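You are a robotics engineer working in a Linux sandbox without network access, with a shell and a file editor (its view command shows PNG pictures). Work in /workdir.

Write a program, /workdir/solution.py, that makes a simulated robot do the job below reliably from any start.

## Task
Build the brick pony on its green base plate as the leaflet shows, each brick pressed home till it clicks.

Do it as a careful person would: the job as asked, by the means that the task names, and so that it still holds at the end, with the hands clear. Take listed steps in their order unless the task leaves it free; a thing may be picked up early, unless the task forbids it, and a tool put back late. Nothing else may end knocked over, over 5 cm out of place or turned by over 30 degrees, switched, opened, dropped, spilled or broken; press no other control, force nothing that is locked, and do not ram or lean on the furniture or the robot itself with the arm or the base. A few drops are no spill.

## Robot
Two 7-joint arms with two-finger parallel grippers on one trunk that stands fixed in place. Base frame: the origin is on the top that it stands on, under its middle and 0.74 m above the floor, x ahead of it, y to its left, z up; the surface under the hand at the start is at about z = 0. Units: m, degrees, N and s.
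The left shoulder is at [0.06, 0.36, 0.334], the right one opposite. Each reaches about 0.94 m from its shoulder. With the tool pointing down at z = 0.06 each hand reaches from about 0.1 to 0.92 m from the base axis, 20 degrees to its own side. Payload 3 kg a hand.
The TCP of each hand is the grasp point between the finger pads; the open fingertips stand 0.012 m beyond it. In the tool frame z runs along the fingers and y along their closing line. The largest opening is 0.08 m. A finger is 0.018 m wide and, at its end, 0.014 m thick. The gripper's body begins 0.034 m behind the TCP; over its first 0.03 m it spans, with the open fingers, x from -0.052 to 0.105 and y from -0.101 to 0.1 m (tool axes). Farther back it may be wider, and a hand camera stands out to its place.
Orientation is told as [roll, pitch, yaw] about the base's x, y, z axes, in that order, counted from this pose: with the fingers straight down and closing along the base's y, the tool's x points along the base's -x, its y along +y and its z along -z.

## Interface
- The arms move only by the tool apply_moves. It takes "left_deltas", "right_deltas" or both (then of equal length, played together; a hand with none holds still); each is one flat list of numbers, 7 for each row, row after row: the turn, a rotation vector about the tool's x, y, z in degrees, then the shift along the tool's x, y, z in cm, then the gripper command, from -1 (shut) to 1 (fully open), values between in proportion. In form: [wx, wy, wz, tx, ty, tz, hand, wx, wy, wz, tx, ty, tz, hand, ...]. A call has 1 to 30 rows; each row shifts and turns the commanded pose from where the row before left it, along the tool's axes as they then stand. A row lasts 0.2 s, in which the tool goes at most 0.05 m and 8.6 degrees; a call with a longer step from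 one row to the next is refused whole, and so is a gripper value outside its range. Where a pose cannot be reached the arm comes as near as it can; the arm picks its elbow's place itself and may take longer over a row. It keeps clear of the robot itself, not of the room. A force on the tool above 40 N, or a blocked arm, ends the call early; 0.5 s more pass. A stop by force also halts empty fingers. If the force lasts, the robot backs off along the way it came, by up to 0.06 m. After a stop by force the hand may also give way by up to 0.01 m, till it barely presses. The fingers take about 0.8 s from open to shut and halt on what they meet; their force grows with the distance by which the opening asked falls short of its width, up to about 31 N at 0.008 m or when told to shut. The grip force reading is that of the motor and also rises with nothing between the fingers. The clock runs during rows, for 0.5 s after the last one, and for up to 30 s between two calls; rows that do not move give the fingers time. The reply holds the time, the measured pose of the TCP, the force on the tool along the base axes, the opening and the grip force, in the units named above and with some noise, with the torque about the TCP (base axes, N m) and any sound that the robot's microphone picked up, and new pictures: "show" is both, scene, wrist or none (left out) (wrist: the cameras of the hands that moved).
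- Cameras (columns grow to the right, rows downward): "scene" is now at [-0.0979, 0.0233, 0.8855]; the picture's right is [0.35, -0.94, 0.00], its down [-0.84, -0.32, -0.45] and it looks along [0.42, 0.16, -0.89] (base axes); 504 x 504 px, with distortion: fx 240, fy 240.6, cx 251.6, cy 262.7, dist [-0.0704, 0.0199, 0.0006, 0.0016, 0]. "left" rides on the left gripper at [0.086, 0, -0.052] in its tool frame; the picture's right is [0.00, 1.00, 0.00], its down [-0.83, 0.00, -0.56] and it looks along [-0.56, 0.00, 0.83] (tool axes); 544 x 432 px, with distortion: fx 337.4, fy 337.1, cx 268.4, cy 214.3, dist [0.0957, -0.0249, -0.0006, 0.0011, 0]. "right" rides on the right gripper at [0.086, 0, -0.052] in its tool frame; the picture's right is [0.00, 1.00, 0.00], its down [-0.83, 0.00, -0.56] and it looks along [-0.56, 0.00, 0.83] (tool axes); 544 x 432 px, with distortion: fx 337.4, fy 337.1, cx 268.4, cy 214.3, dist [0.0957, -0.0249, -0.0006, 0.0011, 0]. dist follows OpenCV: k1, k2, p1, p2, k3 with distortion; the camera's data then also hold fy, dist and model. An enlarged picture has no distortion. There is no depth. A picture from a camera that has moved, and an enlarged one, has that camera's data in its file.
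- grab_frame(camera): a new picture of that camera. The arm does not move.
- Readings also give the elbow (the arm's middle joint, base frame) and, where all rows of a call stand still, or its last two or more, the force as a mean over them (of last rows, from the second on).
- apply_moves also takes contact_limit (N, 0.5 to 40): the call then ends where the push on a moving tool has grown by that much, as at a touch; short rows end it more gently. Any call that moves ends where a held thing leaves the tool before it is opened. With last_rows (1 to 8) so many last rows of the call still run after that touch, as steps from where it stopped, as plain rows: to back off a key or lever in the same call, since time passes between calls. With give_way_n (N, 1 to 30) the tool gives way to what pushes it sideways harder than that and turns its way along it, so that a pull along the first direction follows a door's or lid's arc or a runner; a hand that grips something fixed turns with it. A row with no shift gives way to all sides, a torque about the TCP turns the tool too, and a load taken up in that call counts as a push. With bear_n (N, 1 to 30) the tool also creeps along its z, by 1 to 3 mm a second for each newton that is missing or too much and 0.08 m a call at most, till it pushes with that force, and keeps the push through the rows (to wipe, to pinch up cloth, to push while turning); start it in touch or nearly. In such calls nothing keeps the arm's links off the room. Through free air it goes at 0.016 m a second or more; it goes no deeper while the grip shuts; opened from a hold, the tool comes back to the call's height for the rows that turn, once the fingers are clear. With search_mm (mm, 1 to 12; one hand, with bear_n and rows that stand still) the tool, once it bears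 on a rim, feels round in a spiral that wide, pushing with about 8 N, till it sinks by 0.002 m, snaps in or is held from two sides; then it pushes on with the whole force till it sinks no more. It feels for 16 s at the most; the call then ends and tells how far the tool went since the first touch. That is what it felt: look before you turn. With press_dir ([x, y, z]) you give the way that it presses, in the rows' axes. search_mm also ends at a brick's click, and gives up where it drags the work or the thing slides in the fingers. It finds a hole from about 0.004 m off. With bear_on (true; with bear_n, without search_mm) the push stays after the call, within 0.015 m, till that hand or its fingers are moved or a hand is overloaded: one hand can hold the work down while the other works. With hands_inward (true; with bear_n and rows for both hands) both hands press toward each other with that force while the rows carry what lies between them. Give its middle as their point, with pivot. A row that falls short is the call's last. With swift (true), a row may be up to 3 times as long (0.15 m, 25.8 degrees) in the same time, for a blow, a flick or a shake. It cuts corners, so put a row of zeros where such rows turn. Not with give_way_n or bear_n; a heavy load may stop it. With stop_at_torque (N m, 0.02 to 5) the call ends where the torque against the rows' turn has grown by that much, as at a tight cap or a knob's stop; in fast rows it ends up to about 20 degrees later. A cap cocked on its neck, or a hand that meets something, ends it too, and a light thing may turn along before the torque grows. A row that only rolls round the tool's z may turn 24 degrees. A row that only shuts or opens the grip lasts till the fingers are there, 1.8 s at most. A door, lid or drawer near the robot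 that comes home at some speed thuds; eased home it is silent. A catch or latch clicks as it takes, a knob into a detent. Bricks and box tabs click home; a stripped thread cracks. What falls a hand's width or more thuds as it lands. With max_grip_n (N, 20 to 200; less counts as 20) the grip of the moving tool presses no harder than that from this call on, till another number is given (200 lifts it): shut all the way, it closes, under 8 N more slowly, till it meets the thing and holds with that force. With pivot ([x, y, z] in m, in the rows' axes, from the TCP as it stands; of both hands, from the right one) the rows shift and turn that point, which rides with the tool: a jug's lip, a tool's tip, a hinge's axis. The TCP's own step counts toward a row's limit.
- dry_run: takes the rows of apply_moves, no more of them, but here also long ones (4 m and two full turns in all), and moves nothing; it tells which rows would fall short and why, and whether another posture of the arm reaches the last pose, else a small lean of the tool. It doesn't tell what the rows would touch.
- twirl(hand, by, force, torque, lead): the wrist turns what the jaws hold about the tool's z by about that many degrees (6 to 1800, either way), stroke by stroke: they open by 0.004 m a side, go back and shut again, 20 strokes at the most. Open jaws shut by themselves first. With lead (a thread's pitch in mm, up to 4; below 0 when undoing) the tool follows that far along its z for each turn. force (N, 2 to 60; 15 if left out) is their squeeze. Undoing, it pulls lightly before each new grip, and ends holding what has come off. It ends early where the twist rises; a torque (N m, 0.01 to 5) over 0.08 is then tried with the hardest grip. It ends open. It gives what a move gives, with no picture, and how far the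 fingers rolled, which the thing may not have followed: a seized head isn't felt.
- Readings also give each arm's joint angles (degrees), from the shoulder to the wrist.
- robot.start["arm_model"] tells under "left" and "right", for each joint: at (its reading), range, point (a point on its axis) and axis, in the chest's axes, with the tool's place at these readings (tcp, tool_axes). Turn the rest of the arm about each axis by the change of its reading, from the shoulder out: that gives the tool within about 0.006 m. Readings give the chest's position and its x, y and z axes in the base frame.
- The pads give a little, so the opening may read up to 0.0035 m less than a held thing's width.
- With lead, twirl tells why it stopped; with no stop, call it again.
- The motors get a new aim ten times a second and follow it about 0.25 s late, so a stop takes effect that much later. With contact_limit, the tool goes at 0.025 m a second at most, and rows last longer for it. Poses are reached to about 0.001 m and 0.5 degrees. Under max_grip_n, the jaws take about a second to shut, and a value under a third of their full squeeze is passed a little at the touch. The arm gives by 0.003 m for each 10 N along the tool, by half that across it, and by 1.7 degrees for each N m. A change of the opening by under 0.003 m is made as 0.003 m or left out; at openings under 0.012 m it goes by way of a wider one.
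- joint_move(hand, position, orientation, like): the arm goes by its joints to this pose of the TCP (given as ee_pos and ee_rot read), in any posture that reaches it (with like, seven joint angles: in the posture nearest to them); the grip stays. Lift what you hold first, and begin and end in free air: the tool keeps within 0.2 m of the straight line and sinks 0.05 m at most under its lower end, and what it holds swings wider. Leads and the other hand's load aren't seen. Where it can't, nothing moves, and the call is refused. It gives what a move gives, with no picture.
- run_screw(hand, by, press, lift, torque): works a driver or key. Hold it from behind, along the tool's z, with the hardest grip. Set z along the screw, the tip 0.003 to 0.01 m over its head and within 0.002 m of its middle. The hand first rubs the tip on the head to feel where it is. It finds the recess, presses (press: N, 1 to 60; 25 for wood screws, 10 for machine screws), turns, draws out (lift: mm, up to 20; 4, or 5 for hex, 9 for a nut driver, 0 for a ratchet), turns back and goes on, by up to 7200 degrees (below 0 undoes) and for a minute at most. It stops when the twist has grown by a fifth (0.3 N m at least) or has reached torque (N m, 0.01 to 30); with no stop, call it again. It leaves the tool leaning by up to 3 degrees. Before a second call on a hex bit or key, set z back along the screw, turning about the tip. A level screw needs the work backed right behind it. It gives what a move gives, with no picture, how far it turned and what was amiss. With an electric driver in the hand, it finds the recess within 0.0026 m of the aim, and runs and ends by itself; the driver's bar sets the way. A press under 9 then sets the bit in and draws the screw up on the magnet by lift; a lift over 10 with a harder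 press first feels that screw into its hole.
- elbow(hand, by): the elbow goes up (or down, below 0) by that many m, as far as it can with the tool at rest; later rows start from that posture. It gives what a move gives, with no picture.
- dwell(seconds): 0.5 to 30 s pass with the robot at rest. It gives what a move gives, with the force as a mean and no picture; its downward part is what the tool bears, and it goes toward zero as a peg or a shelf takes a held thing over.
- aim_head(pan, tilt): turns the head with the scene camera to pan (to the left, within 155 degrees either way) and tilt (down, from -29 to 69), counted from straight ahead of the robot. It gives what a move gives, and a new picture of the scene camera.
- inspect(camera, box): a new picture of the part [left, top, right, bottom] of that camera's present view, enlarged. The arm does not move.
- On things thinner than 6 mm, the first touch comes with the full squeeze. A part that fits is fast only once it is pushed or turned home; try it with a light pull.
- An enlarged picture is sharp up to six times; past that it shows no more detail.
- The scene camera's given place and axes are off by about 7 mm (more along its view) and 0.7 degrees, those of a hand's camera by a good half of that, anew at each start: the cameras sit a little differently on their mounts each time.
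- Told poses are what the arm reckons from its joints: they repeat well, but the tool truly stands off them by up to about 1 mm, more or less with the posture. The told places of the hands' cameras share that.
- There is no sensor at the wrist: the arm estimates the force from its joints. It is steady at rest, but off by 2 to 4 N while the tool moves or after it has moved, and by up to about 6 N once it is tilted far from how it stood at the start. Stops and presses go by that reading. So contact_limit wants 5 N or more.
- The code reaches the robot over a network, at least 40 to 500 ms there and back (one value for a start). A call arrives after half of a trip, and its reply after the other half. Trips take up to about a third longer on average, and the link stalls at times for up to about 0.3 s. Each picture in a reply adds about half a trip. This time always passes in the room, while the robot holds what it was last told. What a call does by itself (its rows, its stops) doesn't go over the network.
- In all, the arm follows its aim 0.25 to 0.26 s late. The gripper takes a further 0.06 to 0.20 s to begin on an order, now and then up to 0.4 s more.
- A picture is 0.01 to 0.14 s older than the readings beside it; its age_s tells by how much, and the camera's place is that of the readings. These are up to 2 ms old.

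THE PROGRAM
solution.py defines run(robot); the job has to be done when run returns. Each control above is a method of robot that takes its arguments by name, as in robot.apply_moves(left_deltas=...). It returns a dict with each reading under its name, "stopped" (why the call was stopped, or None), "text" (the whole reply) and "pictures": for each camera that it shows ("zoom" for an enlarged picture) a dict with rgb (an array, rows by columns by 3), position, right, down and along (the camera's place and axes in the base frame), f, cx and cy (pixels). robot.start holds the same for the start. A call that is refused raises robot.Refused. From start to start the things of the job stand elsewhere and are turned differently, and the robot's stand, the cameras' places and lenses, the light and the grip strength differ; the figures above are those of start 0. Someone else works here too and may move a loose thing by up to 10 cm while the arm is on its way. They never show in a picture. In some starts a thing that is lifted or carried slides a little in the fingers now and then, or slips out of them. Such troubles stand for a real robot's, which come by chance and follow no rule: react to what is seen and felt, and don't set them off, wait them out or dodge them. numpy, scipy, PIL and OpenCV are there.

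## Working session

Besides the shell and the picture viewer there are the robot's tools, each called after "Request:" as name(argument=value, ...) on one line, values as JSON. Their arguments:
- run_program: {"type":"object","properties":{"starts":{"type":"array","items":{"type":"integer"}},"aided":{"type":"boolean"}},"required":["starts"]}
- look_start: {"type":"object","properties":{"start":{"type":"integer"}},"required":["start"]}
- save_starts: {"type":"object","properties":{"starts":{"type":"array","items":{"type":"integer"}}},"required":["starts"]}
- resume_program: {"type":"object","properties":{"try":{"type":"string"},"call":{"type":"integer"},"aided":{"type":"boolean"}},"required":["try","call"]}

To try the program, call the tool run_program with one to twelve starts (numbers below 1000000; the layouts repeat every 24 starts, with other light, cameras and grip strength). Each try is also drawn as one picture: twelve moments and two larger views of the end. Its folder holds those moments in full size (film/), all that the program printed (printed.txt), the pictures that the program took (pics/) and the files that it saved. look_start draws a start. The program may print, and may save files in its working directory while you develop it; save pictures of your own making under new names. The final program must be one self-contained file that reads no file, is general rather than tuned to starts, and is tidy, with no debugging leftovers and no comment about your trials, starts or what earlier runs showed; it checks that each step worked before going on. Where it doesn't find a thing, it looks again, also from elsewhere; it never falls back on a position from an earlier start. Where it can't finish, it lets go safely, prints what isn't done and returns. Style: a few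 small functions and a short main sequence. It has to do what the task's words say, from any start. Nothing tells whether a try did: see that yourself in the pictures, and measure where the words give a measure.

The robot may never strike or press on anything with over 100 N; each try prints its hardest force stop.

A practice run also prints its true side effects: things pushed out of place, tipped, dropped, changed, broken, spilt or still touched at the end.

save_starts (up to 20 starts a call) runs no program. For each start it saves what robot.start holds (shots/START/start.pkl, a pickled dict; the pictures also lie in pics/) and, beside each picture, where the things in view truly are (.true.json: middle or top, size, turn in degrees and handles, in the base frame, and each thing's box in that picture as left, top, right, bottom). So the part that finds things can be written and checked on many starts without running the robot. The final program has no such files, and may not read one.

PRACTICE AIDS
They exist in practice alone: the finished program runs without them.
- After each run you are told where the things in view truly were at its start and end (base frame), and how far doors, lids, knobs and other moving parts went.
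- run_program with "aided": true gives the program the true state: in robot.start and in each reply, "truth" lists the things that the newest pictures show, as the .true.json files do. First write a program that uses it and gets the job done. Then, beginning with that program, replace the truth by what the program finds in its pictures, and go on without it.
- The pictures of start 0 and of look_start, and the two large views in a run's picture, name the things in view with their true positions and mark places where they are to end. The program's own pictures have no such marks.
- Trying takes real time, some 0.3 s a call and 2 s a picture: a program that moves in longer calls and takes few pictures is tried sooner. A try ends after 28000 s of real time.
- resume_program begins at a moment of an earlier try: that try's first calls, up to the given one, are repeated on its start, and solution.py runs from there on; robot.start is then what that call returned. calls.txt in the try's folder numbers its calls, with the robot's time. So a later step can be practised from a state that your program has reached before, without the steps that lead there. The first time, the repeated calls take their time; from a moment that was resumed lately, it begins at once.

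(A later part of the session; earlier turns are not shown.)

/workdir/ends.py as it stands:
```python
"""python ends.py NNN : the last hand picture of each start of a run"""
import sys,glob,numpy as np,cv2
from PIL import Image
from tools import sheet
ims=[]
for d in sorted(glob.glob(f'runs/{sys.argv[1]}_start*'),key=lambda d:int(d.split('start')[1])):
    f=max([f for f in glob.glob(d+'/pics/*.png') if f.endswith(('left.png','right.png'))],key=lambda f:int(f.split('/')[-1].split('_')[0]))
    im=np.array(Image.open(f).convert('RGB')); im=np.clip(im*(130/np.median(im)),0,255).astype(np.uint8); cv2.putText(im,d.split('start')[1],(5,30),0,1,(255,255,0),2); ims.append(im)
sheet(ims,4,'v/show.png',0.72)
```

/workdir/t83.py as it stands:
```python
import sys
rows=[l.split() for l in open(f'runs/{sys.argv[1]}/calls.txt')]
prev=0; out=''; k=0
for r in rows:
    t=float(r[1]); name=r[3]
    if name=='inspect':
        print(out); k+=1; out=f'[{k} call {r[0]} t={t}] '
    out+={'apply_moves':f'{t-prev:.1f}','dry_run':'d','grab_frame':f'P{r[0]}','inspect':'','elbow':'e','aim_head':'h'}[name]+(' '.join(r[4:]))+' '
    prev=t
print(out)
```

Request:
run_program(starts=[156,157,158,159,160,161,162,163,164,165,166,167])

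```text
start 156: the program ran to its end; ended at 1781 s after 860 calls; force stops 0; side effects: none; picture: runs/049_start156/film.png
truly, at the start (base frame, m): green base plate middle [0.214, 0.325, 0.005], turned -100.0 degrees; orange round brick middle [0.168, 0.11, 0.012], turned -65.0 degrees; red round brick middle [0.366, 0.166, 0.012], turned -22.0 degrees; brown two-by-two brick middle [0.312, 0.346, 0.012], turned 21.0 degrees; brown two-by-two brick middle [0.329, 0.405, 0.012], turned 95.0 degrees; white two-by-two brick middle [0.332, -0.17, 0.012], turned 56.0 degrees; white two-by-two brick middle [0.171, -0.018, 0.012], turned 10.0 degrees; white two-by-six brick middle [0.095, -0.184, 0.012], turned 84.0 degrees; white two-by-three brick middle [0.43, 0.338, 0.012], turned -62.0 degrees; blue two-by-two brick middle [0.276, 0.202, 0.012], turned -72.0 degrees; pink two-by-two sloped brick middle [0.479, 0.44, 0.012], turned 122.0 degrees; yellow two-by-two building tile middle [0.112, -0.06, 0.003], turned -40.0 degrees; white two-by-two brick middle [0.349, 0.483, 0.012], turned -45.0 degrees; white two-by-three brick middle [0.356, 0.583, 0.012], turned -142.0 degrees; pink two-by-two sloped brick middle [0.286, 0.566, 0.012], turned 166.0 degrees; white one-by-two brick middle [0.269, 0.615, 0.012], turned -177.0 degrees
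truly, at the end (base frame, m): green base plate middle [0.339, 0.155, 0.005], turned -101.0 degrees; orange round brick middle [0.383, 0.211, 0.018], turned -101.0 degrees; red round brick middle [0.295, 0.098, 0.018], turned 169.0 degrees; brown two-by-two brick middle [0.333, 0.123, 0.018], turned 79.0 degrees; brown two-by-two brick middle [0.346, 0.186, 0.018], turned 169.0 degrees; white two-by-two brick middle [0.346, 0.186, 0.037], turned 78.0 degrees; white two-by-two brick middle [0.333, 0.123, 0.037], turned -11.0 degrees; white two-by-six brick middle [0.339, 0.155, 0.057], turned 79.0 degrees; white two-by-three brick middle [0.332, 0.115, 0.076], turned -101.0 degrees; blue two-by-two brick middle [0.339, 0.154, 0.076], turned -101.0 degrees; white two-by-two brick middle [0.346, 0.186, 0.095], turned -11.0 degrees; pink two-by-two sloped brick middle [0.327, 0.091, 0.095], turned -102.0 degrees; yellow two-by-two building tile middle [0.34, 0.154, 0.086], turned 169.0 degrees; white two-by-two brick middle [0.346, 0.186, 0.076], turned -101.0 degrees; white two-by-three brick middle [0.348, 0.194, 0.114], turned 79.0 degrees; pink two-by-two sloped brick middle [0.343, 0.17, 0.133], turned -101.0 degrees

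start 157: the program ran to its end; ended at 1289 s after 684 calls; force stops 0; side effects: none; picture: runs/049_start157/film.png
truly, at the start (base frame, m): green base plate middle [0.411, -0.062, 0.005], turned -46.0 degrees; orange round brick middle [0.362, 0.267, 0.012], turned -21.0 degrees; red round brick middle [0.148, 0.176, 0.012], turned 162.0 degrees; brown two-by-two brick middle [0.509, 0.331, 0.012], turned 163.0 degrees; brown two-by-two brick middle [0.283, 0.379, 0.012], turned 120.0 degrees; white two-by-two brick middle [0.243, 0.04, 0.012], turned -158.0 degrees; white two-by-two brick middle [0.45, -0.32, 0.012], turned 33.0 degrees; white two-by-six brick middle [0.118, -0.187, 0.012], turned -42.0 degrees; white two-by-three brick middle [0.263, 0.475, 0.012], turned -133.0 degrees; blue two-by-two brick middle [0.259, -0.394, 0.012], turned -39.0 degrees; white two-by-two brick middle [0.373, 0.094, 0.012], turned 8.0 degrees; pink two-by-two sloped brick middle [0.34, 0.191, 0.012], turned 143.0 degrees; yellow two-by-two building tile middle [0.275, -0.044, 0.003], turned -107.0 degrees; white two-by-two brick middle [0.209, 0.114, 0.012], turned 164.0 degrees; white two-by-three brick middle [0.147, 0.066, 0.012], turned -180.0 degrees; pink two-by-two sloped brick middle [0.189, 0.285, 0.012], turned 165.0 degrees
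truly, at the end (base frame, m): green base plate middle [0.416, -0.063, 0.005], turned -48.0 degrees; orange round brick middle [0.397, 0.006, 0.018], turned -48.0 degrees; red round brick middle [0.435, -0.131, 0.018], turned 132.0 degrees; brown two-by-two brick middle [0.438, -0.086, 0.018], turned 132.0 degrees; brown two-by-two brick middle [0.395, -0.039, 0.018], turned 42.0 degrees; white two-by-two brick middle [0.438, -0.086, 0.037], turned -138.0 degrees; white two-by-two brick middle [0.395, -0.039, 0.095], turned 42.0 degrees; white two-by-six brick middle [0.416, -0.062, 0.057], turned -48.0 degrees; white two-by-three brick middle [0.39, -0.033, 0.114], turned 132.0 degrees; blue two-by-two brick middle [0.416, -0.062, 0.076], turned 132.0 degrees; white two-by-two brick middle [0.395, -0.039, 0.037], turned -48.0 degrees; pink two-by-two sloped brick middle [0.459, -0.11, 0.095], turned -48.0 degrees; yellow two-by-two building tile middle [0.417, -0.062, 0.087], turned -138.0 degrees; white two-by-two brick middle [0.395, -0.039, 0.076], turned 132.0 degrees; white two-by-three brick middle [0.443, -0.092, 0.076], turned 132.0 degrees; pink two-by-two sloped brick middle [0.406, -0.05, 0.133], turned -48.0 degrees

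start 158: the program ran to its end; ended at 1484 s after 711 calls; force stops 0; side effects: none; picture: runs/049_start158/film.png
truly, at the start (base frame, m): green base plate middle [0.411, -0.223, 0.005], turned -84.0 degrees; orange round brick middle [0.466, 0.057, 0.012], turned 126.0 degrees; red round brick middle [0.447, 0.241, 0.012], turned 18.0 degrees; brown two-by-two brick middle [0.291, 0.18, 0.012], turned -125.0 degrees; brown two-by-two brick middle [0.319, 0.296, 0.012], turned -156.0 degrees; white two-by-two brick middle [0.307, -0.305, 0.012], turned -105.0 degrees; white two-by-two brick middle [0.264, -0.129, 0.012], turned -155.0 degrees; white two-by-six brick middle [0.303, 0.017, 0.012], turned 36.0 degrees; white two-by-three brick middle [0.481, 0.144, 0.012], turned -74.0 degrees; blue two-by-two brick middle [0.301, -0.436, 0.012], turned -50.0 degrees; white two-by-two brick middle [0.184, 0.155, 0.012], turned 1.0 degrees; pink two-by-two sloped brick middle [0.361, 0.158, 0.012], turned 37.0 degrees; yellow two-by-two building tile middle [0.444, -0.07, 0.003], turned -104.0 degrees; white two-by-two brick middle [0.375, 0.4, 0.012], turned -75.0 degrees; white two-by-three brick middle [0.208, 0.086, 0.012], turned 131.0 degrees; pink two-by-two sloped brick middle [0.215, 0.35, 0.012], turned -107.0 degrees
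truly, at the end (base frame, m): green base plate middle [0.409, -0.226, 0.005], turned -85.0 degrees; orange round brick middle [0.435, -0.159, 0.018], turned 95.0 degrees; red round brick middle [0.383, -0.292, 0.018], turned 5.0 degrees; brown two-by-two brick middle [0.412, -0.258, 0.018], turned -175.0 degrees; brown two-by-two brick middle [0.406, -0.194, 0.018], turned 95.0 degrees; white two-by-two brick middle [0.406, -0.194, 0.095], turned -175.0 degrees; white two-by-two brick middle [0.412, -0.258, 0.037], turned -175.0 degrees; white two-by-six brick middle [0.409, -0.226, 0.057], turned -85.0 degrees; white two-by-three brick middle [0.406, -0.186, 0.114], turned -85.0 degrees; blue two-by-two brick middle [0.409, -0.226, 0.076], turned 5.0 degrees; white two-by-two brick middle [0.406, -0.194, 0.037], turned 5.0 degrees; pink two-by-two sloped brick middle [0.415, -0.289, 0.095], turned -85.0 degrees; yellow two-by-two building tile middle [0.409, -0.226, 0.087], turned -85.0 degrees; white two-by-two brick middle [0.406, -0.194, 0.076], turned -175.0 degrees; white two-by-three brick middle [0.413, -0.265, 0.076], turned 95.0 degrees; pink two-by-two sloped brick middle [0.408, -0.21, 0.133], turned -85.0 degrees

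start 159: the program ran to its end; ended at 1496 s after 713 calls; force stops 0; side effects: none; picture: runs/049_start159/film.png
truly, at the start (base frame, m): green base plate middle [0.185, -0.197, 0.005], turned 22.0 degrees; orange round brick middle [0.435, -0.141, 0.012], turned -66.0 degrees; red round brick middle [0.324, 0.261, 0.012], turned 104.0 degrees; brown two-by-two brick middle [0.519, 0.118, 0.012], turned -9.0 degrees; brown two-by-two brick middle [0.208, 0.194, 0.012], turned -115.0 degrees; white two-by-two brick middle [0.404, -0.368, 0.012], turned -22.0 degrees; white two-by-two brick middle [0.344, -0.197, 0.012], turned -8.0 degrees; white two-by-six brick middle [0.349, -0.348, 0.012], turned 92.0 degrees; white two-by-three brick middle [0.268, 0.123, 0.012], turned 131.0 degrees; blue two-by-two brick middle [0.403, -0.256, 0.012], turned -22.0 degrees; white two-by-two brick middle [0.261, 0.006, 0.012], turned -123.0 degrees; pink two-by-two sloped brick middle [0.311, 0.192, 0.012], turned -87.0 degrees; yellow two-by-two building tile middle [0.276, -0.343, 0.003], turned 175.0 degrees; white two-by-two brick middle [0.143, 0.209, 0.012], turned -104.0 degrees; white two-by-three brick middle [0.329, -0.122, 0.012], turned 35.0 degrees; pink two-by-two sloped brick middle [0.41, -0.048, 0.012], turned -118.0 degrees
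truly, at the end (base frame, m): green base plate middle [0.348, -0.057, 0.005], turned 23.0 degrees; orange round brick middle [0.419, -0.062, 0.018], turned -67.0 degrees; red round brick middle [0.276, -0.052, 0.018], turned 113.0 degrees; brown two-by-two brick middle [0.377, -0.045, 0.018], turned -67.0 degrees; brown two-by-two brick middle [0.318, -0.07, 0.018], turned -157.0 degrees; white two-by-two brick middle [0.377, -0.045, 0.037], turned 23.0 degrees; white two-by-two brick middle [0.377, -0.045, 0.076], turned 23.0 degrees; white two-by-six brick middle [0.348, -0.057, 0.057], turned -157.0 degrees; white two-by-three brick middle [0.385, -0.042, 0.114], turned 23.0 degrees; blue two-by-two brick middle [0.348, -0.057, 0.076], turned 23.0 degrees; white two-by-two brick middle [0.318, -0.07, 0.037], turned -157.0 degrees; pink two-by-two sloped brick middle [0.363, -0.051, 0.133], turned -157.0 degrees; yellow two-by-two building tile middle [0.348, -0.057, 0.086], turned -67.0 degrees; white two-by-two brick middle [0.377, -0.045, 0.095], turned 23.0 degrees; white two-by-three brick middle [0.311, -0.073, 0.076], turned 23.0 degrees; pink two-by-two sloped brick middle [0.289, -0.082, 0.095], turned -157.0 degrees

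start 160: the program ran to its end; ended at 1483 s after 719 calls; force stops 0; side effects: none; picture: runs/049_start160/film.png
truly, at the start (base frame, m): green base plate middle [0.314, -0.114, 0.005], turned -82.0 degrees; orange round brick middle [0.47, -0.204, 0.012], turned 34.0 degrees; red round brick middle [0.26, 0.098, 0.012], turned -68.0 degrees; brown two-by-two brick middle [0.214, 0.226, 0.012], turned -159.0 degrees; brown two-by-two brick middle [0.191, 0.149, 0.012], turned -52.0 degrees; white two-by-two brick middle [0.327, -0.471, 0.012], turned -123.0 degrees; white two-by-two brick middle [0.312, -0.302, 0.012], turned 111.0 degrees; white two-by-six brick middle [0.158, -0.149, 0.012], turned -30.0 degrees; white two-by-three brick middle [0.422, -0.082, 0.012], turned 31.0 degrees; blue two-by-two brick middle [0.381, -0.281, 0.012], turned -48.0 degrees; white two-by-two brick middle [0.396, 0.228, 0.012], turned 64.0 degrees; pink two-by-two sloped brick middle [0.442, 0.051, 0.012], turned -116.0 degrees; yellow two-by-two building tile middle [0.491, -0.548, 0.003], turned -159.0 degrees; white two-by-two brick middle [0.274, 0.288, 0.012], turned 135.0 degrees; white two-by-three brick middle [0.281, 0.016, 0.012], turned 112.0 degrees; pink two-by-two sloped brick middle [0.402, 0.115, 0.012], turned -5.0 degrees
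truly, at the end (base frame, m): green base plate middle [0.313, -0.12, 0.005], turned -83.0 degrees; orange round brick middle [0.337, -0.053, 0.018], turned 7.0 degrees; red round brick middle [0.289, -0.188, 0.018], turned -83.0 degrees; brown two-by-two brick middle [0.309, -0.089, 0.018], turned 97.0 degrees; brown two-by-two brick middle [0.317, -0.152, 0.018], turned -83.0 degrees; white two-by-two brick middle [0.309, -0.089, 0.037], turned 7.0 degrees; white two-by-two brick middle [0.309, -0.089, 0.076], turned 7.0 degrees; white two-by-six brick middle [0.313, -0.12, 0.057], turned -83.0 degrees; white two-by-three brick middle [0.309, -0.081, 0.114], turned -83.0 degrees; blue two-by-two brick middle [0.313, -0.12, 0.076], turned -83.0 degrees; white two-by-two brick middle [0.317, -0.152, 0.037], turned 7.0 degrees; pink two-by-two sloped brick middle [0.312, -0.104, 0.133], turned -83.0 degrees; yellow two-by-two building tile middle [0.313, -0.12, 0.087], turned -83.0 degrees; white two-by-two brick middle [0.31, -0.089, 0.095], turned -83.0 degrees; white two-by-three brick middle [0.318, -0.16, 0.076], turned 97.0 degrees; pink two-by-two sloped brick middle [0.321, -0.184, 0.095], turned -83.0 degrees

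start 161: the program ran to its end; ended at 1674 s after 851 calls; force stops 0; side effects: none; picture: runs/049_start161/film.png
truly, at the start (base frame, m): green base plate middle [0.285, -0.188, 0.005], turned 83.0 degrees; orange round brick middle [0.29, 0.198, 0.012], turned 151.0 degrees; red round brick middle [0.33, 0.004, 0.012], turned -155.0 degrees; brown two-by-two brick middle [0.223, 0.07, 0.012], turned 36.0 degrees; brown two-by-two brick middle [0.367, 0.17, 0.012], turned -104.0 degrees; white two-by-two brick middle [0.364, -0.416, 0.012], turned 4.0 degrees; white two-by-two brick middle [0.168, -0.297, 0.012], turned -15.0 degrees; white two-by-three brick middle [0.303, 0.066, 0.012], turned -99.0 degrees; white two-by-two brick middle [0.161, -0.066, 0.012], turned -103.0 degrees; pink two-by-two sloped brick middle [0.436, 0.298, 0.012], turned 32.0 degrees; yellow two-by-two building tile middle [0.465, -0.112, 0.003], turned 129.0 degrees; white two-by-two brick middle [0.318, 0.387, 0.012], turned 164.0 degrees; white two-by-three brick middle [0.419, -0.031, 0.012], turned -96.0 degrees; pink two-by-two sloped brick middle [0.153, 0.118, 0.012], turned -163.0 degrees; white one-by-two brick middle [0.14, -0.195, 0.012], turned 119.0 degrees; white two-by-two sloped brick middle [0.334, -0.355, 0.012], turned 158.0 degrees
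truly, at the end (base frame, m): green base plate middle [0.383, -0.129, 0.005], turned 82.0 degrees; orange round brick middle [0.423, -0.07, 0.018], turned 82.0 degrees; red round brick middle [0.342, -0.188, 0.018], turned 172.0 degrees; brown two-by-two brick middle [0.387, -0.097, 0.018], turned -98.0 degrees; white two-by-two brick middle [0.387, -0.097, 0.037], turned 172.0 degrees; white two-by-two brick middle [0.387, -0.097, 0.095], turned -8.0 degrees; white two-by-six brick middle [0.383, -0.129, 0.057], turned -98.0 degrees; white two-by-three brick middle [0.377, -0.168, 0.076], turned -98.0 degrees; pink two-by-two sloped brick middle [0.374, -0.192, 0.095], turned -98.0 degrees; yellow two-by-two building tile middle [0.383, -0.129, 0.087], turned 172.0 degrees; white two-by-two brick middle [0.387, -0.097, 0.076], turned 82.0 degrees; white two-by-three brick middle [0.388, -0.089, 0.114], turned -98.0 degrees; pink two-by-two sloped brick middle [0.385, -0.113, 0.133], turned -98.0 degrees; white one-by-two brick middle [0.389, -0.089, 0.133], turned 172.0 degrees; white two-by-two sloped brick middle [0.392, -0.065, 0.133], turned 82.0 degrees; pink two-by-two building plate middle [0.388, -0.097, 0.146], turned 172.0 degrees

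start 162: the program ran to its end; ended at 1710 s after 817 calls; force stops 0; side effects: none; picture: runs/049_start162/film.png
truly, at the start (base frame, m): green base plate middle [0.411, -0.345, 0.005], turned -95.0 degrees; orange round brick middle [0.324, 0.004, 0.012], turned 69.0 degrees; red round brick middle [0.157, -0.093, 0.012], turned -45.0 degrees; brown two-by-two brick middle [0.457, 0.142, 0.012], turned 37.0 degrees; brown two-by-two brick middle [0.27, 0.185, 0.012], turned -154.0 degrees; white two-by-two brick middle [0.211, -0.18, 0.012], turned 46.0 degrees; white two-by-two brick middle [0.09, -0.183, 0.012], turned 120.0 degrees; white two-by-six brick middle [0.274, -0.385, 0.012], turned -28.0 degrees; white two-by-three brick middle [0.113, 0.119, 0.012], turned -140.0 degrees; blue two-by-two brick middle [0.245, -0.249, 0.012], turned -41.0 degrees; white two-by-two brick middle [0.351, 0.144, 0.012], turned 103.0 degrees; pink two-by-two sloped brick middle [0.306, -0.082, 0.012], turned -132.0 degrees; white two-by-two brick middle [0.416, 0.074, 0.012], turned -131.0 degrees; white two-by-three brick middle [0.395, -0.156, 0.012], turned -171.0 degrees; pink two-by-two sloped brick middle [0.211, 0.336, 0.012], turned 98.0 degrees; white one-by-two brick middle [0.183, 0.055, 0.012], turned -57.0 degrees
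truly, at the end (base frame, m): green base plate middle [0.41, -0.185, 0.005], turned -98.0 degrees; orange round brick middle [0.451, -0.126, 0.018], turned 82.0 degrees; red round brick middle [0.369, -0.243, 0.018], turned 82.0 degrees; brown two-by-two brick middle [0.405, -0.216, 0.018], turned -8.0 degrees; brown two-by-two brick middle [0.414, -0.153, 0.018], turned 172.0 degrees; white two-by-two brick middle [0.415, -0.153, 0.076], turned 82.0 degrees; white two-by-two brick middle [0.415, -0.153, 0.095], turned 172.0 degrees; white two-by-six brick middle [0.41, -0.184, 0.057], turned 82.0 degrees; white two-by-three brick middle [0.416, -0.145, 0.114], turned -98.0 degrees; blue two-by-two brick middle [0.41, -0.184, 0.076], turned 172.0 degrees; white two-by-two brick middle [0.415, -0.153, 0.037], turned 82.0 degrees; pink two-by-two sloped brick middle [0.402, -0.248, 0.096], turned -98.0 degrees; yellow two-by-two building tile middle [0.41, -0.184, 0.087], turned 172.0 degrees; white two-by-two brick middle [0.406, -0.216, 0.037], turned 172.0 degrees; white two-by-three brick middle [0.405, -0.224, 0.076], turned 82.0 degrees; pink two-by-two sloped brick middle [0.413, -0.168, 0.134], turned -99.0 degrees
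Perhaps not done: a joint was pressed again but was not heard to click

start 163: the program ran to its end; ended at 1417 s after 698 calls; force stops 0; side effects: none; picture: runs/049_start163/film.png
truly, at the start (base frame, m): green base plate middle [0.299, -0.103, 0.005], turned -90.0 degrees; orange round brick middle [0.457, 0.101, 0.012], turned 178.0 degrees; red round brick middle [0.459, -0.121, 0.012], turned -166.0 degrees; brown two-by-two brick middle [0.471, 0.259, 0.012], turned -98.0 degrees; brown two-by-two brick middle [0.353, 0.146, 0.012], turned -10.0 degrees; white two-by-two brick middle [0.265, -0.503, 0.012], turned -139.0 degrees; white two-by-two brick middle [0.444, -0.264, 0.012], turned -159.0 degrees; white two-by-six brick middle [0.265, -0.241, 0.012], turned -140.0 degrees; white two-by-three brick middle [0.279, 0.25, 0.012], turned 142.0 degrees; blue two-by-two brick middle [0.213, -0.109, 0.012], turned 141.0 degrees; white two-by-two brick middle [0.391, -0.182, 0.012], turned -143.0 degrees; pink two-by-two sloped brick middle [0.08, 0.099, 0.012], turned 170.0 degrees; yellow two-by-two building tile middle [0.121, -0.071, 0.003], turned -163.0 degrees; white two-by-two brick middle [0.176, 0.156, 0.012], turned -49.0 degrees; white two-by-three brick middle [0.408, 0.016, 0.012], turned 179.0 degrees; pink two-by-two sloped brick middle [0.309, 0.052, 0.012], turned 13.0 degrees
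truly, at the end (base frame, m): green base plate middle [0.301, -0.1, 0.005], turned -89.0 degrees; orange round brick middle [0.332, -0.035, 0.018], turned -179.0 degrees; red round brick middle [0.27, -0.165, 0.018], turned -179.0 degrees; brown two-by-two brick middle [0.3, -0.068, 0.018], turned -179.0 degrees; brown two-by-two brick middle [0.302, -0.132, 0.018], turned -89.0 degrees; white two-by-two brick middle [0.3, -0.068, 0.095], turned 1.0 degrees; white two-by-two brick middle [0.3, -0.068, 0.037], turned -179.0 degrees; white two-by-six brick middle [0.301, -0.1, 0.057], turned -89.0 degrees; white two-by-three brick middle [0.3, -0.06, 0.114], turned 91.0 degrees; blue two-by-two brick middle [0.301, -0.1, 0.076], turned 91.0 degrees; white two-by-two brick middle [0.302, -0.132, 0.037], turned -179.0 degrees; pink two-by-two sloped brick middle [0.301, -0.084, 0.133], turned -89.0 degrees; yellow two-by-two building tile middle [0.301, -0.1, 0.087], turned -179.0 degrees; white two-by-two brick middle [0.3, -0.068, 0.076], turned -89.0 degrees; white two-by-three brick middle [0.302, -0.14, 0.076], turned 91.0 degrees; pink two-by-two sloped brick middle [0.303, -0.164, 0.095], turned -89.0 degrees

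start 164: the program ran to its end; ended at 1436 s after 698 calls; force stops 0; side effects: none; picture: runs/049_start164/film.png
truly, at the start (base frame, m): green base plate middle [0.296, -0.01, 0.005], turned 114.0 degrees; orange round brick middle [0.41, -0.141, 0.012], turned -18.0 degrees; red round brick middle [0.585, 0.221, 0.012], turned 155.0 degrees; brown two-by-two brick middle [0.314, 0.28, 0.012], turned 45.0 degrees; brown two-by-two brick middle [0.294, 0.386, 0.012], turned 6.0 degrees; white two-by-two brick middle [0.216, -0.185, 0.012], turned -61.0 degrees; white two-by-two brick middle [0.218, -0.476, 0.012], turned 57.0 degrees; white two-by-six brick middle [0.383, -0.428, 0.012], turned -51.0 degrees; white two-by-three brick middle [0.147, 0.057, 0.012], turned -145.0 degrees; blue two-by-two brick middle [0.295, -0.357, 0.012], turned 62.0 degrees; white two-by-two brick middle [0.394, 0.184, 0.012], turned 47.0 degrees; yellow two-by-two building tile middle [0.225, -0.295, 0.003], turned 83.0 degrees; white two-by-two brick middle [0.174, 0.251, 0.012], turned 120.0 degrees; white two-by-three brick middle [0.542, 0.168, 0.012], turned -1.0 degrees; pink two-by-two sloped brick middle [0.164, 0.127, 0.012], turned -66.0 degrees; white one-by-two brick middle [0.266, 0.209, 0.012], turned 12.0 degrees
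truly, at the end (base frame, m): green base plate middle [0.299, -0.01, 0.005], turned 112.0 degrees; orange round brick middle [0.305, 0.062, 0.018], turned 22.0 degrees; red round brick middle [0.294, -0.081, 0.018], turned 112.0 degrees; brown two-by-two brick middle [0.287, 0.02, 0.018], turned 22.0 degrees; white two-by-two brick middle [0.287, 0.02, 0.037], turned -68.0 degrees; white two-by-six brick middle [0.299, -0.01, 0.057], turned 112.0 degrees; white two-by-three brick middle [0.284, 0.028, 0.114], turned -68.0 degrees; blue two-by-two brick middle [0.299, -0.01, 0.076], turned -158.0 degrees; pink two-by-two sloped brick middle [0.293, 0.006, 0.133], turned -68.0 degrees; yellow two-by-two building tile middle [0.299, -0.01, 0.087], turned 112.0 degrees; white two-by-three brick middle [0.315, -0.047, 0.076], turned -68.0 degrees; pink two-by-two sloped brick middle [0.324, -0.069, 0.095], turned -68.0 degrees; white one-by-two brick middle [0.284, 0.028, 0.133], turned 22.0 degrees; white two-by-two sloped brick middle [0.275, 0.05, 0.133], turned 112.0 degrees; pink two-by-two building plate middle [0.287, 0.02, 0.146], turned 112.0 degrees; white round brick middle [0.277, 0.025, 0.159], turned 167.0 degrees

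start 165: the program ran to its end; ended at 1432 s after 743 calls; force stops 1, the hardest at 40 N; side effects: none; picture: runs/049_start165/film.png
truly, at the start (base frame, m): green base plate middle [0.179, -0.039, 0.005], turned 9.0 degrees; orange round brick middle [0.415, 0.33, 0.012], turned -74.0 degrees; red round brick middle [0.444, -0.03, 0.012], turned -128.0 degrees; brown two-by-two brick middle [0.307, 0.476, 0.012], turned -138.0 degrees; brown two-by-two brick middle [0.473, 0.415, 0.012], turned 105.0 degrees; white two-by-two brick middle [0.338, -0.17, 0.012], turned -171.0 degrees; white two-by-two brick middle [0.247, -0.295, 0.012], turned -60.0 degrees; white two-by-six brick middle [0.136, 0.131, 0.012], turned -162.0 degrees; white two-by-three brick middle [0.182, 0.227, 0.012], turned -174.0 degrees; blue two-by-two brick middle [0.162, -0.282, 0.012], turned -75.0 degrees; white two-by-two brick middle [0.496, 0.304, 0.012], turned -71.0 degrees; pink two-by-two sloped brick middle [0.219, 0.062, 0.012], turned 90.0 degrees; yellow two-by-two building tile middle [0.299, -0.235, 0.003], turned 111.0 degrees; white two-by-three brick middle [0.239, 0.307, 0.012], turned 8.0 degrees; pink two-by-two sloped brick middle [0.203, 0.365, 0.012], turned -2.0 degrees; white one-by-two brick middle [0.415, 0.059, 0.012], turned 48.0 degrees
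truly, at the end (base frame, m): green base plate middle [0.258, -0.032, 0.005], turned 8.0 degrees; orange round brick middle [0.326, -0.055, 0.018], turned -172.0 degrees; red round brick middle [0.191, -0.008, 0.018], turned -172.0 degrees; brown two-by-two brick middle [0.29, -0.027, 0.018], turned -172.0 degrees; white two-by-two brick middle [0.29, -0.027, 0.076], turned -82.0 degrees; white two-by-six brick middle [0.258, -0.032, 0.057], turned -172.0 degrees; white two-by-three brick middle [0.218, -0.037, 0.076], turned 8.0 degrees; white two-by-two brick middle [0.29, -0.027, 0.037], turned -82.0 degrees; pink two-by-two sloped brick middle [0.194, -0.04, 0.095], turned -173.0 degrees; yellow two-by-two building tile middle [0.258, -0.032, 0.086], turned 98.0 degrees; white two-by-two brick middle [0.29, -0.027, 0.095], turned -82.0 degrees; white two-by-three brick middle [0.298, -0.026, 0.114], turned -172.0 degrees; pink two-by-two sloped brick middle [0.274, -0.03, 0.133], turned -172.0 degrees; white one-by-two brick middle [0.298, -0.027, 0.133], turned 98.0 degrees; white two-by-two sloped brick middle [0.322, -0.023, 0.133], turned 7.0 degrees; pink two-by-two building plate middle [0.29, -0.028, 0.146], turned 98.0 degrees

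start 166: the program ran to its end; ended at 1301 s after 665 calls; force stops 0; side effects: none; picture: runs/049_start166/film.png
truly, at the start (base frame, m): green base plate middle [0.403, 0.004, 0.005], turned 42.0 degrees; orange round brick middle [0.198, -0.002, 0.012], turned 92.0 degrees; red round brick middle [0.574, 0.247, 0.012], turned -17.0 degrees; brown two-by-two brick middle [0.405, 0.472, 0.012], turned -92.0 degrees; brown two-by-two brick middle [0.526, 0.386, 0.012], turned -57.0 degrees; white two-by-two brick middle [0.405, -0.208, 0.012], turned -97.0 degrees; white two-by-two brick middle [0.448, -0.125, 0.012], turned 41.0 degrees; white two-by-six brick middle [0.265, -0.036, 0.012], turned 71.0 degrees; white two-by-three brick middle [0.461, 0.159, 0.012], turned -92.0 degrees; blue two-by-two brick middle [0.281, -0.213, 0.012], turned 66.0 degrees; white two-by-two brick middle [0.324, 0.165, 0.012], turned -140.0 degrees; pink two-by-two sloped brick middle [0.167, -0.077, 0.012], turned -95.0 degrees; yellow two-by-two building tile middle [0.211, 0.17, 0.003], turned -93.0 degrees; white two-by-two brick middle [0.197, 0.354, 0.012], turned 154.0 degrees; white two-by-three brick middle [0.474, 0.253, 0.012], turned -54.0 degrees; pink two-by-two sloped brick middle [0.134, 0.174, 0.012], turned -70.0 degrees
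truly, at the end (base frame, m): green base plate middle [0.399, 0.001, 0.005], turned 41.0 degrees; orange round brick middle [0.469, 0.019, 0.018], turned 41.0 degrees; red round brick middle [0.33, -0.017, 0.018], turned 131.0 degrees; brown two-by-two brick middle [0.375, -0.02, 0.018], turned -139.0 degrees; white two-by-six brick middle [0.4, 0.001, 0.057], turned 41.0 degrees; white two-by-three brick middle [0.43, 0.027, 0.114], turned -139.0 degrees; blue two-by-two brick middle [0.4, 0.001, 0.076], turned 41.0 degrees; pink two-by-two sloped brick middle [0.412, 0.011, 0.133], turned -139.0 degrees; yellow two-by-two building tile middle [0.4, 0.001, 0.087], turned -139.0 degrees; white two-by-three brick middle [0.369, -0.025, 0.076], turned -139.0 degrees; pink two-by-two sloped brick middle [0.351, -0.041, 0.095], turned -139.0 degrees; white two-by-two sloped brick middle [0.448, 0.043, 0.133], turned 41.0 degrees; pink two-by-two building plate middle [0.424, 0.022, 0.146], turned -49.0 degrees; white round brick middle [0.425, 0.033, 0.159], turned -84.0 degrees; white round brick middle [0.436, 0.021, 0.159], turned -77.0 degrees

start 167: the program ran to its end; ended at 1517 s after 720 calls; force stops 0; side effects: none; picture: runs/049_start167/film.png
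truly, at the start (base frame, m): green base plate middle [0.35, -0.075, 0.005], turned -108.0 degrees; orange round brick middle [0.075, 0.185, 0.012], turned 116.0 degrees; brown two-by-two brick middle [0.422, 0.206, 0.012], turned -39.0 degrees; brown two-by-two brick middle [0.298, 0.358, 0.012], turned 109.0 degrees; white two-by-two brick middle [0.1, -0.114, 0.012], turned -147.0 degrees; white two-by-two brick middle [0.369, -0.358, 0.012], turned -139.0 degrees; white two-by-six brick middle [0.478, -0.26, 0.012], turned -176.0 degrees; white two-by-three brick middle [0.276, 0.234, 0.012], turned -58.0 degrees; blue two-by-two brick middle [0.365, -0.283, 0.012], turned -179.0 degrees; white two-by-two brick middle [0.102, 0.009, 0.012], turned 3.0 degrees; pink two-by-two sloped brick middle [0.478, 0.024, 0.012], turned 66.0 degrees; yellow two-by-two building tile middle [0.231, -0.235, 0.003], turned 160.0 degrees; white two-by-two brick middle [0.371, 0.143, 0.012], turned -56.0 degrees; white two-by-three brick middle [0.296, 0.07, 0.012], turned -122.0 degrees; pink two-by-two sloped brick middle [0.452, 0.377, 0.012], turned -152.0 degrees; white one-by-two brick middle [0.223, 0.16, 0.012], turned -47.0 degrees
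truly, at the end (base frame, m): green base plate middle [0.345, -0.077, 0.005], turned -108.0 degrees; orange round brick middle [0.396, -0.027, 0.018], turned 72.0 degrees; red round brick middle [0.295, -0.128, 0.018], turned 162.0 degrees; brown two-by-two brick middle [0.335, -0.108, 0.018], turned -108.0 degrees; brown two-by-two brick middle [0.355, -0.047, 0.018], turned 72.0 degrees; white two-by-two brick middle [0.355, -0.047, 0.076], turned 162.0 degrees; white two-by-two brick middle [0.355, -0.047, 0.037], turned 162.0 degrees; white two-by-six brick middle [0.345, -0.077, 0.057], turned -108.0 degrees; white two-by-three brick middle [0.358, -0.04, 0.114], turned -108.0 degrees; blue two-by-two brick middle [0.345, -0.078, 0.076], turned 162.0 degrees; white two-by-two brick middle [0.355, -0.047, 0.095], turned 72.0 degrees; pink two-by-two sloped brick middle [0.351, -0.062, 0.133], turned -108.0 degrees; yellow two-by-two building tile middle [0.345, -0.078, 0.087], turned 162.0 degrees; white two-by-two brick middle [0.335, -0.108, 0.037], turned -108.0 degrees; white two-by-three brick middle [0.333, -0.116, 0.076], turned -108.0 degrees; pink two-by-two sloped brick middle [0.325, -0.138, 0.095], turned -108.0 degrees
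```

```bash
cd /workdir; mkdir -p old49 && cp p_*.py solution.py old49/; python t83.py 049_start162 | tail -22; echo; python t83.py 048_start149 | tail -24; cat resume2.py; ls x*.py; python ends.py 049
```

```text
[8 call 239 t=576.7]  d 5.9 P242 d 3.3 1.7 1.6 d 4.2 P249 2.8 P251 1.8 1.2 1.8 1.1 1.4 1.4 1.4 1.1 1.6 1.4 
[9 call 262 t=613.7]  d 6.8 0.9 P266 d 3.3 1.3 1.6 d 5.9 3.7 1.4 1.6 
[10 call 276 t=645.2]  d 4.2 P279 d 3.2 1.7 1.6 d 5.2 P286 2.8 P288 2.0 1.7 1.4 1.4 1.4 1.3 1.4 1.2 1.6 1.4 1.2 
[11 call 300 t=685.6]  d 5.7 P303 d 3.2 1.2 1.5 d 4.8 P310 3.2 P312 2.0 1.2 1.7 1.4 1.4 1.3 1.2 1.2 1.4 
[12 call 322 t=721.0]  d 6.8 0.9 d 7.6 7.5 1.0 1.1 P331 d 3.2 1.4 1.5 d 5.4 3.8 1.2 1.6 
[13 call 341 t=770.6]  d 3.3 P344 d 3.2 1.2 1.6 d 4.0 e P352 3.2 P354 2.3 1.8 1.3 1.4 1.4 1.4 1.1 1.6 1.4 1.2 
[14 call 365 t=806.2]  d 5.8 P368 d 3.3 1.9 1.5 d 5.0 P375 3.1 P377 2.3 1.2 1.2 1.8 1.1 1.4 1.5 1.4 1.3 1.2 1.6 1.4 1.1 
[15 call 391 t=848.4]  d 5.8 P394 d 3.3 1.4 1.5 d 4.0 P401 2.8 P403 2.0 1.8 1.1 1.2 1.2 1.3 1.2 1.6 1.4 
[16 call 413 t=883.2]  d 7.5 5.5 e d 6.7 4.6 P421 d 3.2 1.4 1.5 d 6.8 3.6 3.6 1.2 1.5 
[17 call 432 t=941.4]  d 5.4 P435 d 3.3 1.4 1.5 d 4.5 P442 3.5 P444 2.7 1.2 1.8 1.3 1.4 1.4 1.2 1.1 1.4 
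[18 call 454 t=981.2]  d 6.7 4.2 e d 6.8 5.2 1.2 e P464 d 3.3 1.3 1.6 d 5.3 e 3.7 1.2 1.5 
[19 call 475 t=1033.3]  d 4.2 P478 d 3.2 1.7 1.6 d 3.9 P485 3.3 P487 2.5 1.8 1.4 1.3 1.4 1.4 1.2 1.5 1.4 1.2 
[20 call 498 t=1069.2]  d 7.5 4.8 e d 6.7 5.0 1.2 e P508 d 3.2 1.7 1.6 d 4.2 3.7 1.3 1.6 
[21 call 518 t=1121.1]  d 3.4 P521 d 3.2 1.4 1.5 d 4.2 P528 3.4 P530 2.4 1.8 1.3 1.4 1.4 1.1 1.6 1.4 
[22 call 539 t=1157.1]  d 6.8 5.5 P543 d 3.3 1.4 1.6 d 6.6 P550 3.3 P552 2.5 1.7 1.4 1.2 1.4 1.1 1.2 1.4 
[23 call 561 t=1201.1]  d 6.8 6.8 1.8 P566 d 3.2 1.6 1.6 d 6.6 3.7 1.2 1.5 
[24 call 576 t=1240.6]  d 4.4 P579 d 3.4 1.8 1.6 d 3.8 P586 3.9 P588 2.5 1.8 1.1 1.2 P593 5.8 1.4 d 6.2 3.7 1.1 1.6 d 4.6 P603 d 4.1 2.2 1.2 1.2 1.1 1.2 1.1 1.2 1.2 3.2 3.1 3.3 1.2 1.1 d 3.4 2.2 1.1 1.2 1.2 1.2 1.1 1.2 1.2 3.2 3.1 3.2 1.2 1.2 d 6.8 4.1 2.2 1.3 1.2 1.2 1.1 1.2 1.2 1.1 3.2 3.2 3.2 1.1 2.0 
[25 call 650 t=1395.0]  d 7.6 1.7 e d 6.8 3.6 P658 d 3.2 1.9 1.6 d 4.2 e P666 3.6 P668 2.8 1.2 1.2 1.7 1.2 1.2 P675 5.9 1.8 1.1 1.2 1.4 1.4 1.1 1.2 1.2 1.2 1.1 1.6 1.6 1.2 
[26 call 690 t=1467.7]  d 6.7 1.0 P694 d 3.2 1.7 1.5 d 3.9 P701 3.9 P703 3.0 1.8 1.4 1.2 1.3 1.4 1.2 1.1 1.6 
[27 call 713 t=1506.9]  d 6.8 2.9 P717 d 3.2 1.7 1.6 d 6.8 1.8 P725 4.1 P727 2.9 1.7 1.4 1.4 1.2 1.1 1.2 1.4 1.1 1.2 1.2 1.1 1.2 1.8 1.4 1.2 
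[28 call 744 t=1562.2]  d 6.8 3.6 e d 7.2 6.8 2.2 e P754 d 3.3 1.3 1.6 d 5.0 P761 4.6 P763 2.9 1.8 1.2 1.2 P768 6.2 1.2 1.2 1.7 1.2 1.2 1.2 1.1 1.2 1.1 1.2 1.2 1.2 1.2 1.5 1.4 1.2 
[29 call 786 t=1644.3]  d 6.8 2.2 P790 d 3.2 1.3 1.6 d 4.8 P797 4.1 P799 3.0 1.8 1.2 1.3 1.4 1.1 1.2 1.2 1.2 1.6 1.7 d 4.2 P813 d 6.8 1.8 e 

[7 call 173 t=350.3]  d 6.7 2.8 P177 d 3.0 1.5 1.4 1.2 1.0 1.2 d 4.8 P187 d 5.0 P190 d 3.2 P193 d 4.0 P196 d 3.6 P199 d 4.8 P202 
[8 call 203 t=415.3]  d 4.9 P206 d 3.0 1.0 1.4 d 6.0 P213 2.7 P215 1.7 1.6 1.2 1.2 1.0 1.0 1.4 1.3 
[9 call 224 t=450.6]  d 6.6 2.4 P228 d 3.0 1.5 1.4 d 6.6 0.8 e 3.6 1.0 1.5 
[10 call 240 t=484.8]  d 4.0 P243 d 3.1 1.4 1.4 d 5.2 P250 2.8 P252 1.9 1.7 1.0 1.2 1.1 1.2 1.2 1.1 1.4 1.2 
[11 call 263 t=517.6]  d 4.9 P266 d 3.0 1.7 1.4 d 4.0 P273 2.7 P275 1.9 1.6 1.2 1.2 1.0 1.0 1.2 
[12 call 283 t=546.0]  d 5.6 P286 d 3.0 1.2 1.4 d 4.8 P293 3.0 P295 2.0 1.6 1.2 1.2 1.2 1.0 1.0 1.2 
[13 call 304 t=576.9]  d 6.6 1.6 1.0 d 6.6 3.0 P312 d 3.0 1.2 1.4 d 6.7 1.2 P320 3.4 P322 1.8 1.6 1.1 1.0 P327 1.8 1.6 1.3 1.0 1.0 1.2 1.0 1.0 1.4 
[14 call 337 t=631.6]  d 6.4 e P341 d 3.0 1.2 1.5 d 5.6 3.6 1.2 1.4 
[15 call 351 t=661.8]  d 3.2 P354 d 3.1 1.6 1.4 d 4.4 P361 2.7 P363 1.9 1.6 1.2 1.0 1.2 1.0 1.4 1.4 
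[16 call 372 t=691.0]  d 6.6 3.4 e d 6.6 1.8 P380 d 3.1 1.2 1.4 d 6.6 0.8 e 3.5 1.0 1.4 
[17 call 392 t=734.9]  d 6.6 4.0 e P397 d 3.1 1.2 1.4 d 6.5 1.8 P405 3.3 P407 2.1 1.6 1.2 1.2 1.4 1.2 1.0 1.0 1.2 
[18 call 417 t=777.9]  d 6.8 1.6 1.0 d 6.6 5.8 e P426 d 3.0 1.7 1.4 d 4.4 P433 3.6 P435 2.4 1.6 0.9 1.0 1.3 1.1 1.1 1.4 1.2 
[19 call 445 t=829.3]  d 6.7 3.6 e P450 d 3.2 1.2 1.4 d 6.6 1.2 3.5 1.0 1.4 
[20 call 461 t=864.4]  d 5.2 P464 d 3.0 1.2 1.4 d 3.2 P471 3.1 P473 2.7 1.1 1.6 1.0 1.2 1.0 1.2 1.0 1.9 1.2 
[21 call 484 t=897.4]  d 6.4 P487 d 3.1 1.0 1.4 d 4.2 P494 3.9 P496 2.6 1.6 1.0 1.0 1.0 1.2 1.1 0.9 1.4 
[22 call 506 t=930.9]  d 6.8 e P510 d 3.1 1.2 1.4 d 6.6 2.8 3.5 1.0 1.4 
[23 call 521 t=969.3]  d 6.6 4.0 P525 d 3.1 1.5 1.4 d 4.0 P532 3.6 P534 2.8 1.0 1.0 1.6 1.2 1.0 1.2 1.0 1.0 1.0 1.0 1.0 P547 4.1 1.7 1.2 1.2 1.2 1.2 1.0 1.0 1.0 1.0 1.4 1.2 1.0 d 6.6 4.0 e 2.2 1.0 1.0 1.0 1.0 1.0 1.0 3.0 3.0 3.0 1.0 1.1 d 3.6 2.0 1.0 1.0 1.0 1.0 1.1 1.0 3.0 3.1 3.0 1.0 1.0 d 6.6 4.0 2.0 1.0 1.0 1.0 1.0 1.0 1.0 1.0 3.0 3.0 3.0 1.0 1.0 d 6.8 4.8 1.9 1.0 1.0 1.1 0.9 1.1 1.0 1.0 3.1 3.0 3.0 1.0 1.0 
[24 call 623 t=1147.1]  d 6.8 2.8 1.0 e d 6.6 3.4 1.0 P633 d 3.1 1.7 1.4 d 3.6 1.2 1.0 1.2 d 3.6 P645 d 5.0 P648 d 4.0 P651 
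[25 call 652 t=1219.3]  d 6.6 2.4 1.0 d 6.6 6.6 1.6 e P662 d 3.0 1.5 1.4 d 6.0 P669 3.0 P671 1.9 1.6 1.2 1.0 1.2 1.0 1.0 1.0 1.0 1.5 1.2 
[26 call 683 t=1276.0]  d 6.4 P686 d 3.1 1.5 1.4 d 4.0 P693 3.6 P695 2.4 1.6 1.0 1.3 1.2 1.2 1.3 1.0 1.0 1.0 1.0 1.0 1.5 1.4 1.0 
[27 call 711 t=1316.9]  d 6.6 6.6 1.8 1.1 d 6.8 5.5 0.9 P721 d 3.0 1.2 1.4 d 5.2 3.5 1.0 1.4 
[28 call 731 t=1369.5]  d 6.6 1.2 P735 d 3.0 1.0 1.4 d 5.1 P742 4.4 P744 3.2 1.6 1.0 1.0 1.0 1.0 1.0 1.0 1.0 1.0 1.6 1.2 
[29 call 757 t=1409.9]  d 6.7 2.8 e d 6.8 6.6 e P766 d 3.1 1.2 1.4 d 6.6 4.8 e 3.5 1.6 1.4 
[30 call 778 t=1474.5]  d 6.6 0.8 P782 d 3.1 1.2 1.4 d 4.0 P789 4.5 P791 2.7 1.6 1.0 1.0 1.0 1.0 1.0 1.0 1.1 1.0 1.4 1.4 d 5.0 P806 d 4.4 P809 d 6.6 2.6 
"""python resume2.py RUN PIC NDONE x y yaw exp.py : like resume.py, for a run without pickles; prints the call of that zoom picture"""
import sys,os,glob,json,numpy as np
os.system('sh build.sh')
import pv,solution as S
from PIL import Image
from tools import load
run,pic,ndone,x,y,yaw,exp=sys.argv[1:]
_,cams=pv.survey(run)
zs=sorted(int(f.split('/')[-1].split('_')[0]) for f in glob.glob(f'runs/{run}/pics/*_zoom.png'))
print('call',[l for l in open(f'runs/{run}/calls.txt') if 'inspect' in l][zs.index(int(pic))])
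f=f'runs/{run}/pics/{int(pic):03d}_zoom'; p=json.load(open(f+'.json')); p['rgb']=np.array(Image.open(f+'.png').convert('RGB'))
b=type('B',(),dict(scene_error=np.eye(4)))(); S.note_leaflet(b,p)
st=dict(arm_model=load(int(run.split('start')[1])%24)['arm_model'],cams={k:v.tolist() for k,v in cams.items()},plate=S.pose((float(x),float(y),0),float(yaw)).tolist(),leaflet=b.leaflet.tolist(),loose=[])
src=open('resume.py').read(); body=src[src.index("open('solution.py','a')"):]
ndone=int(ndone); unclicked=0; exec(body)
x1.py
x2.py
x3.py
x4.py
x5.py
x6.py
x7.py
x8.py
```

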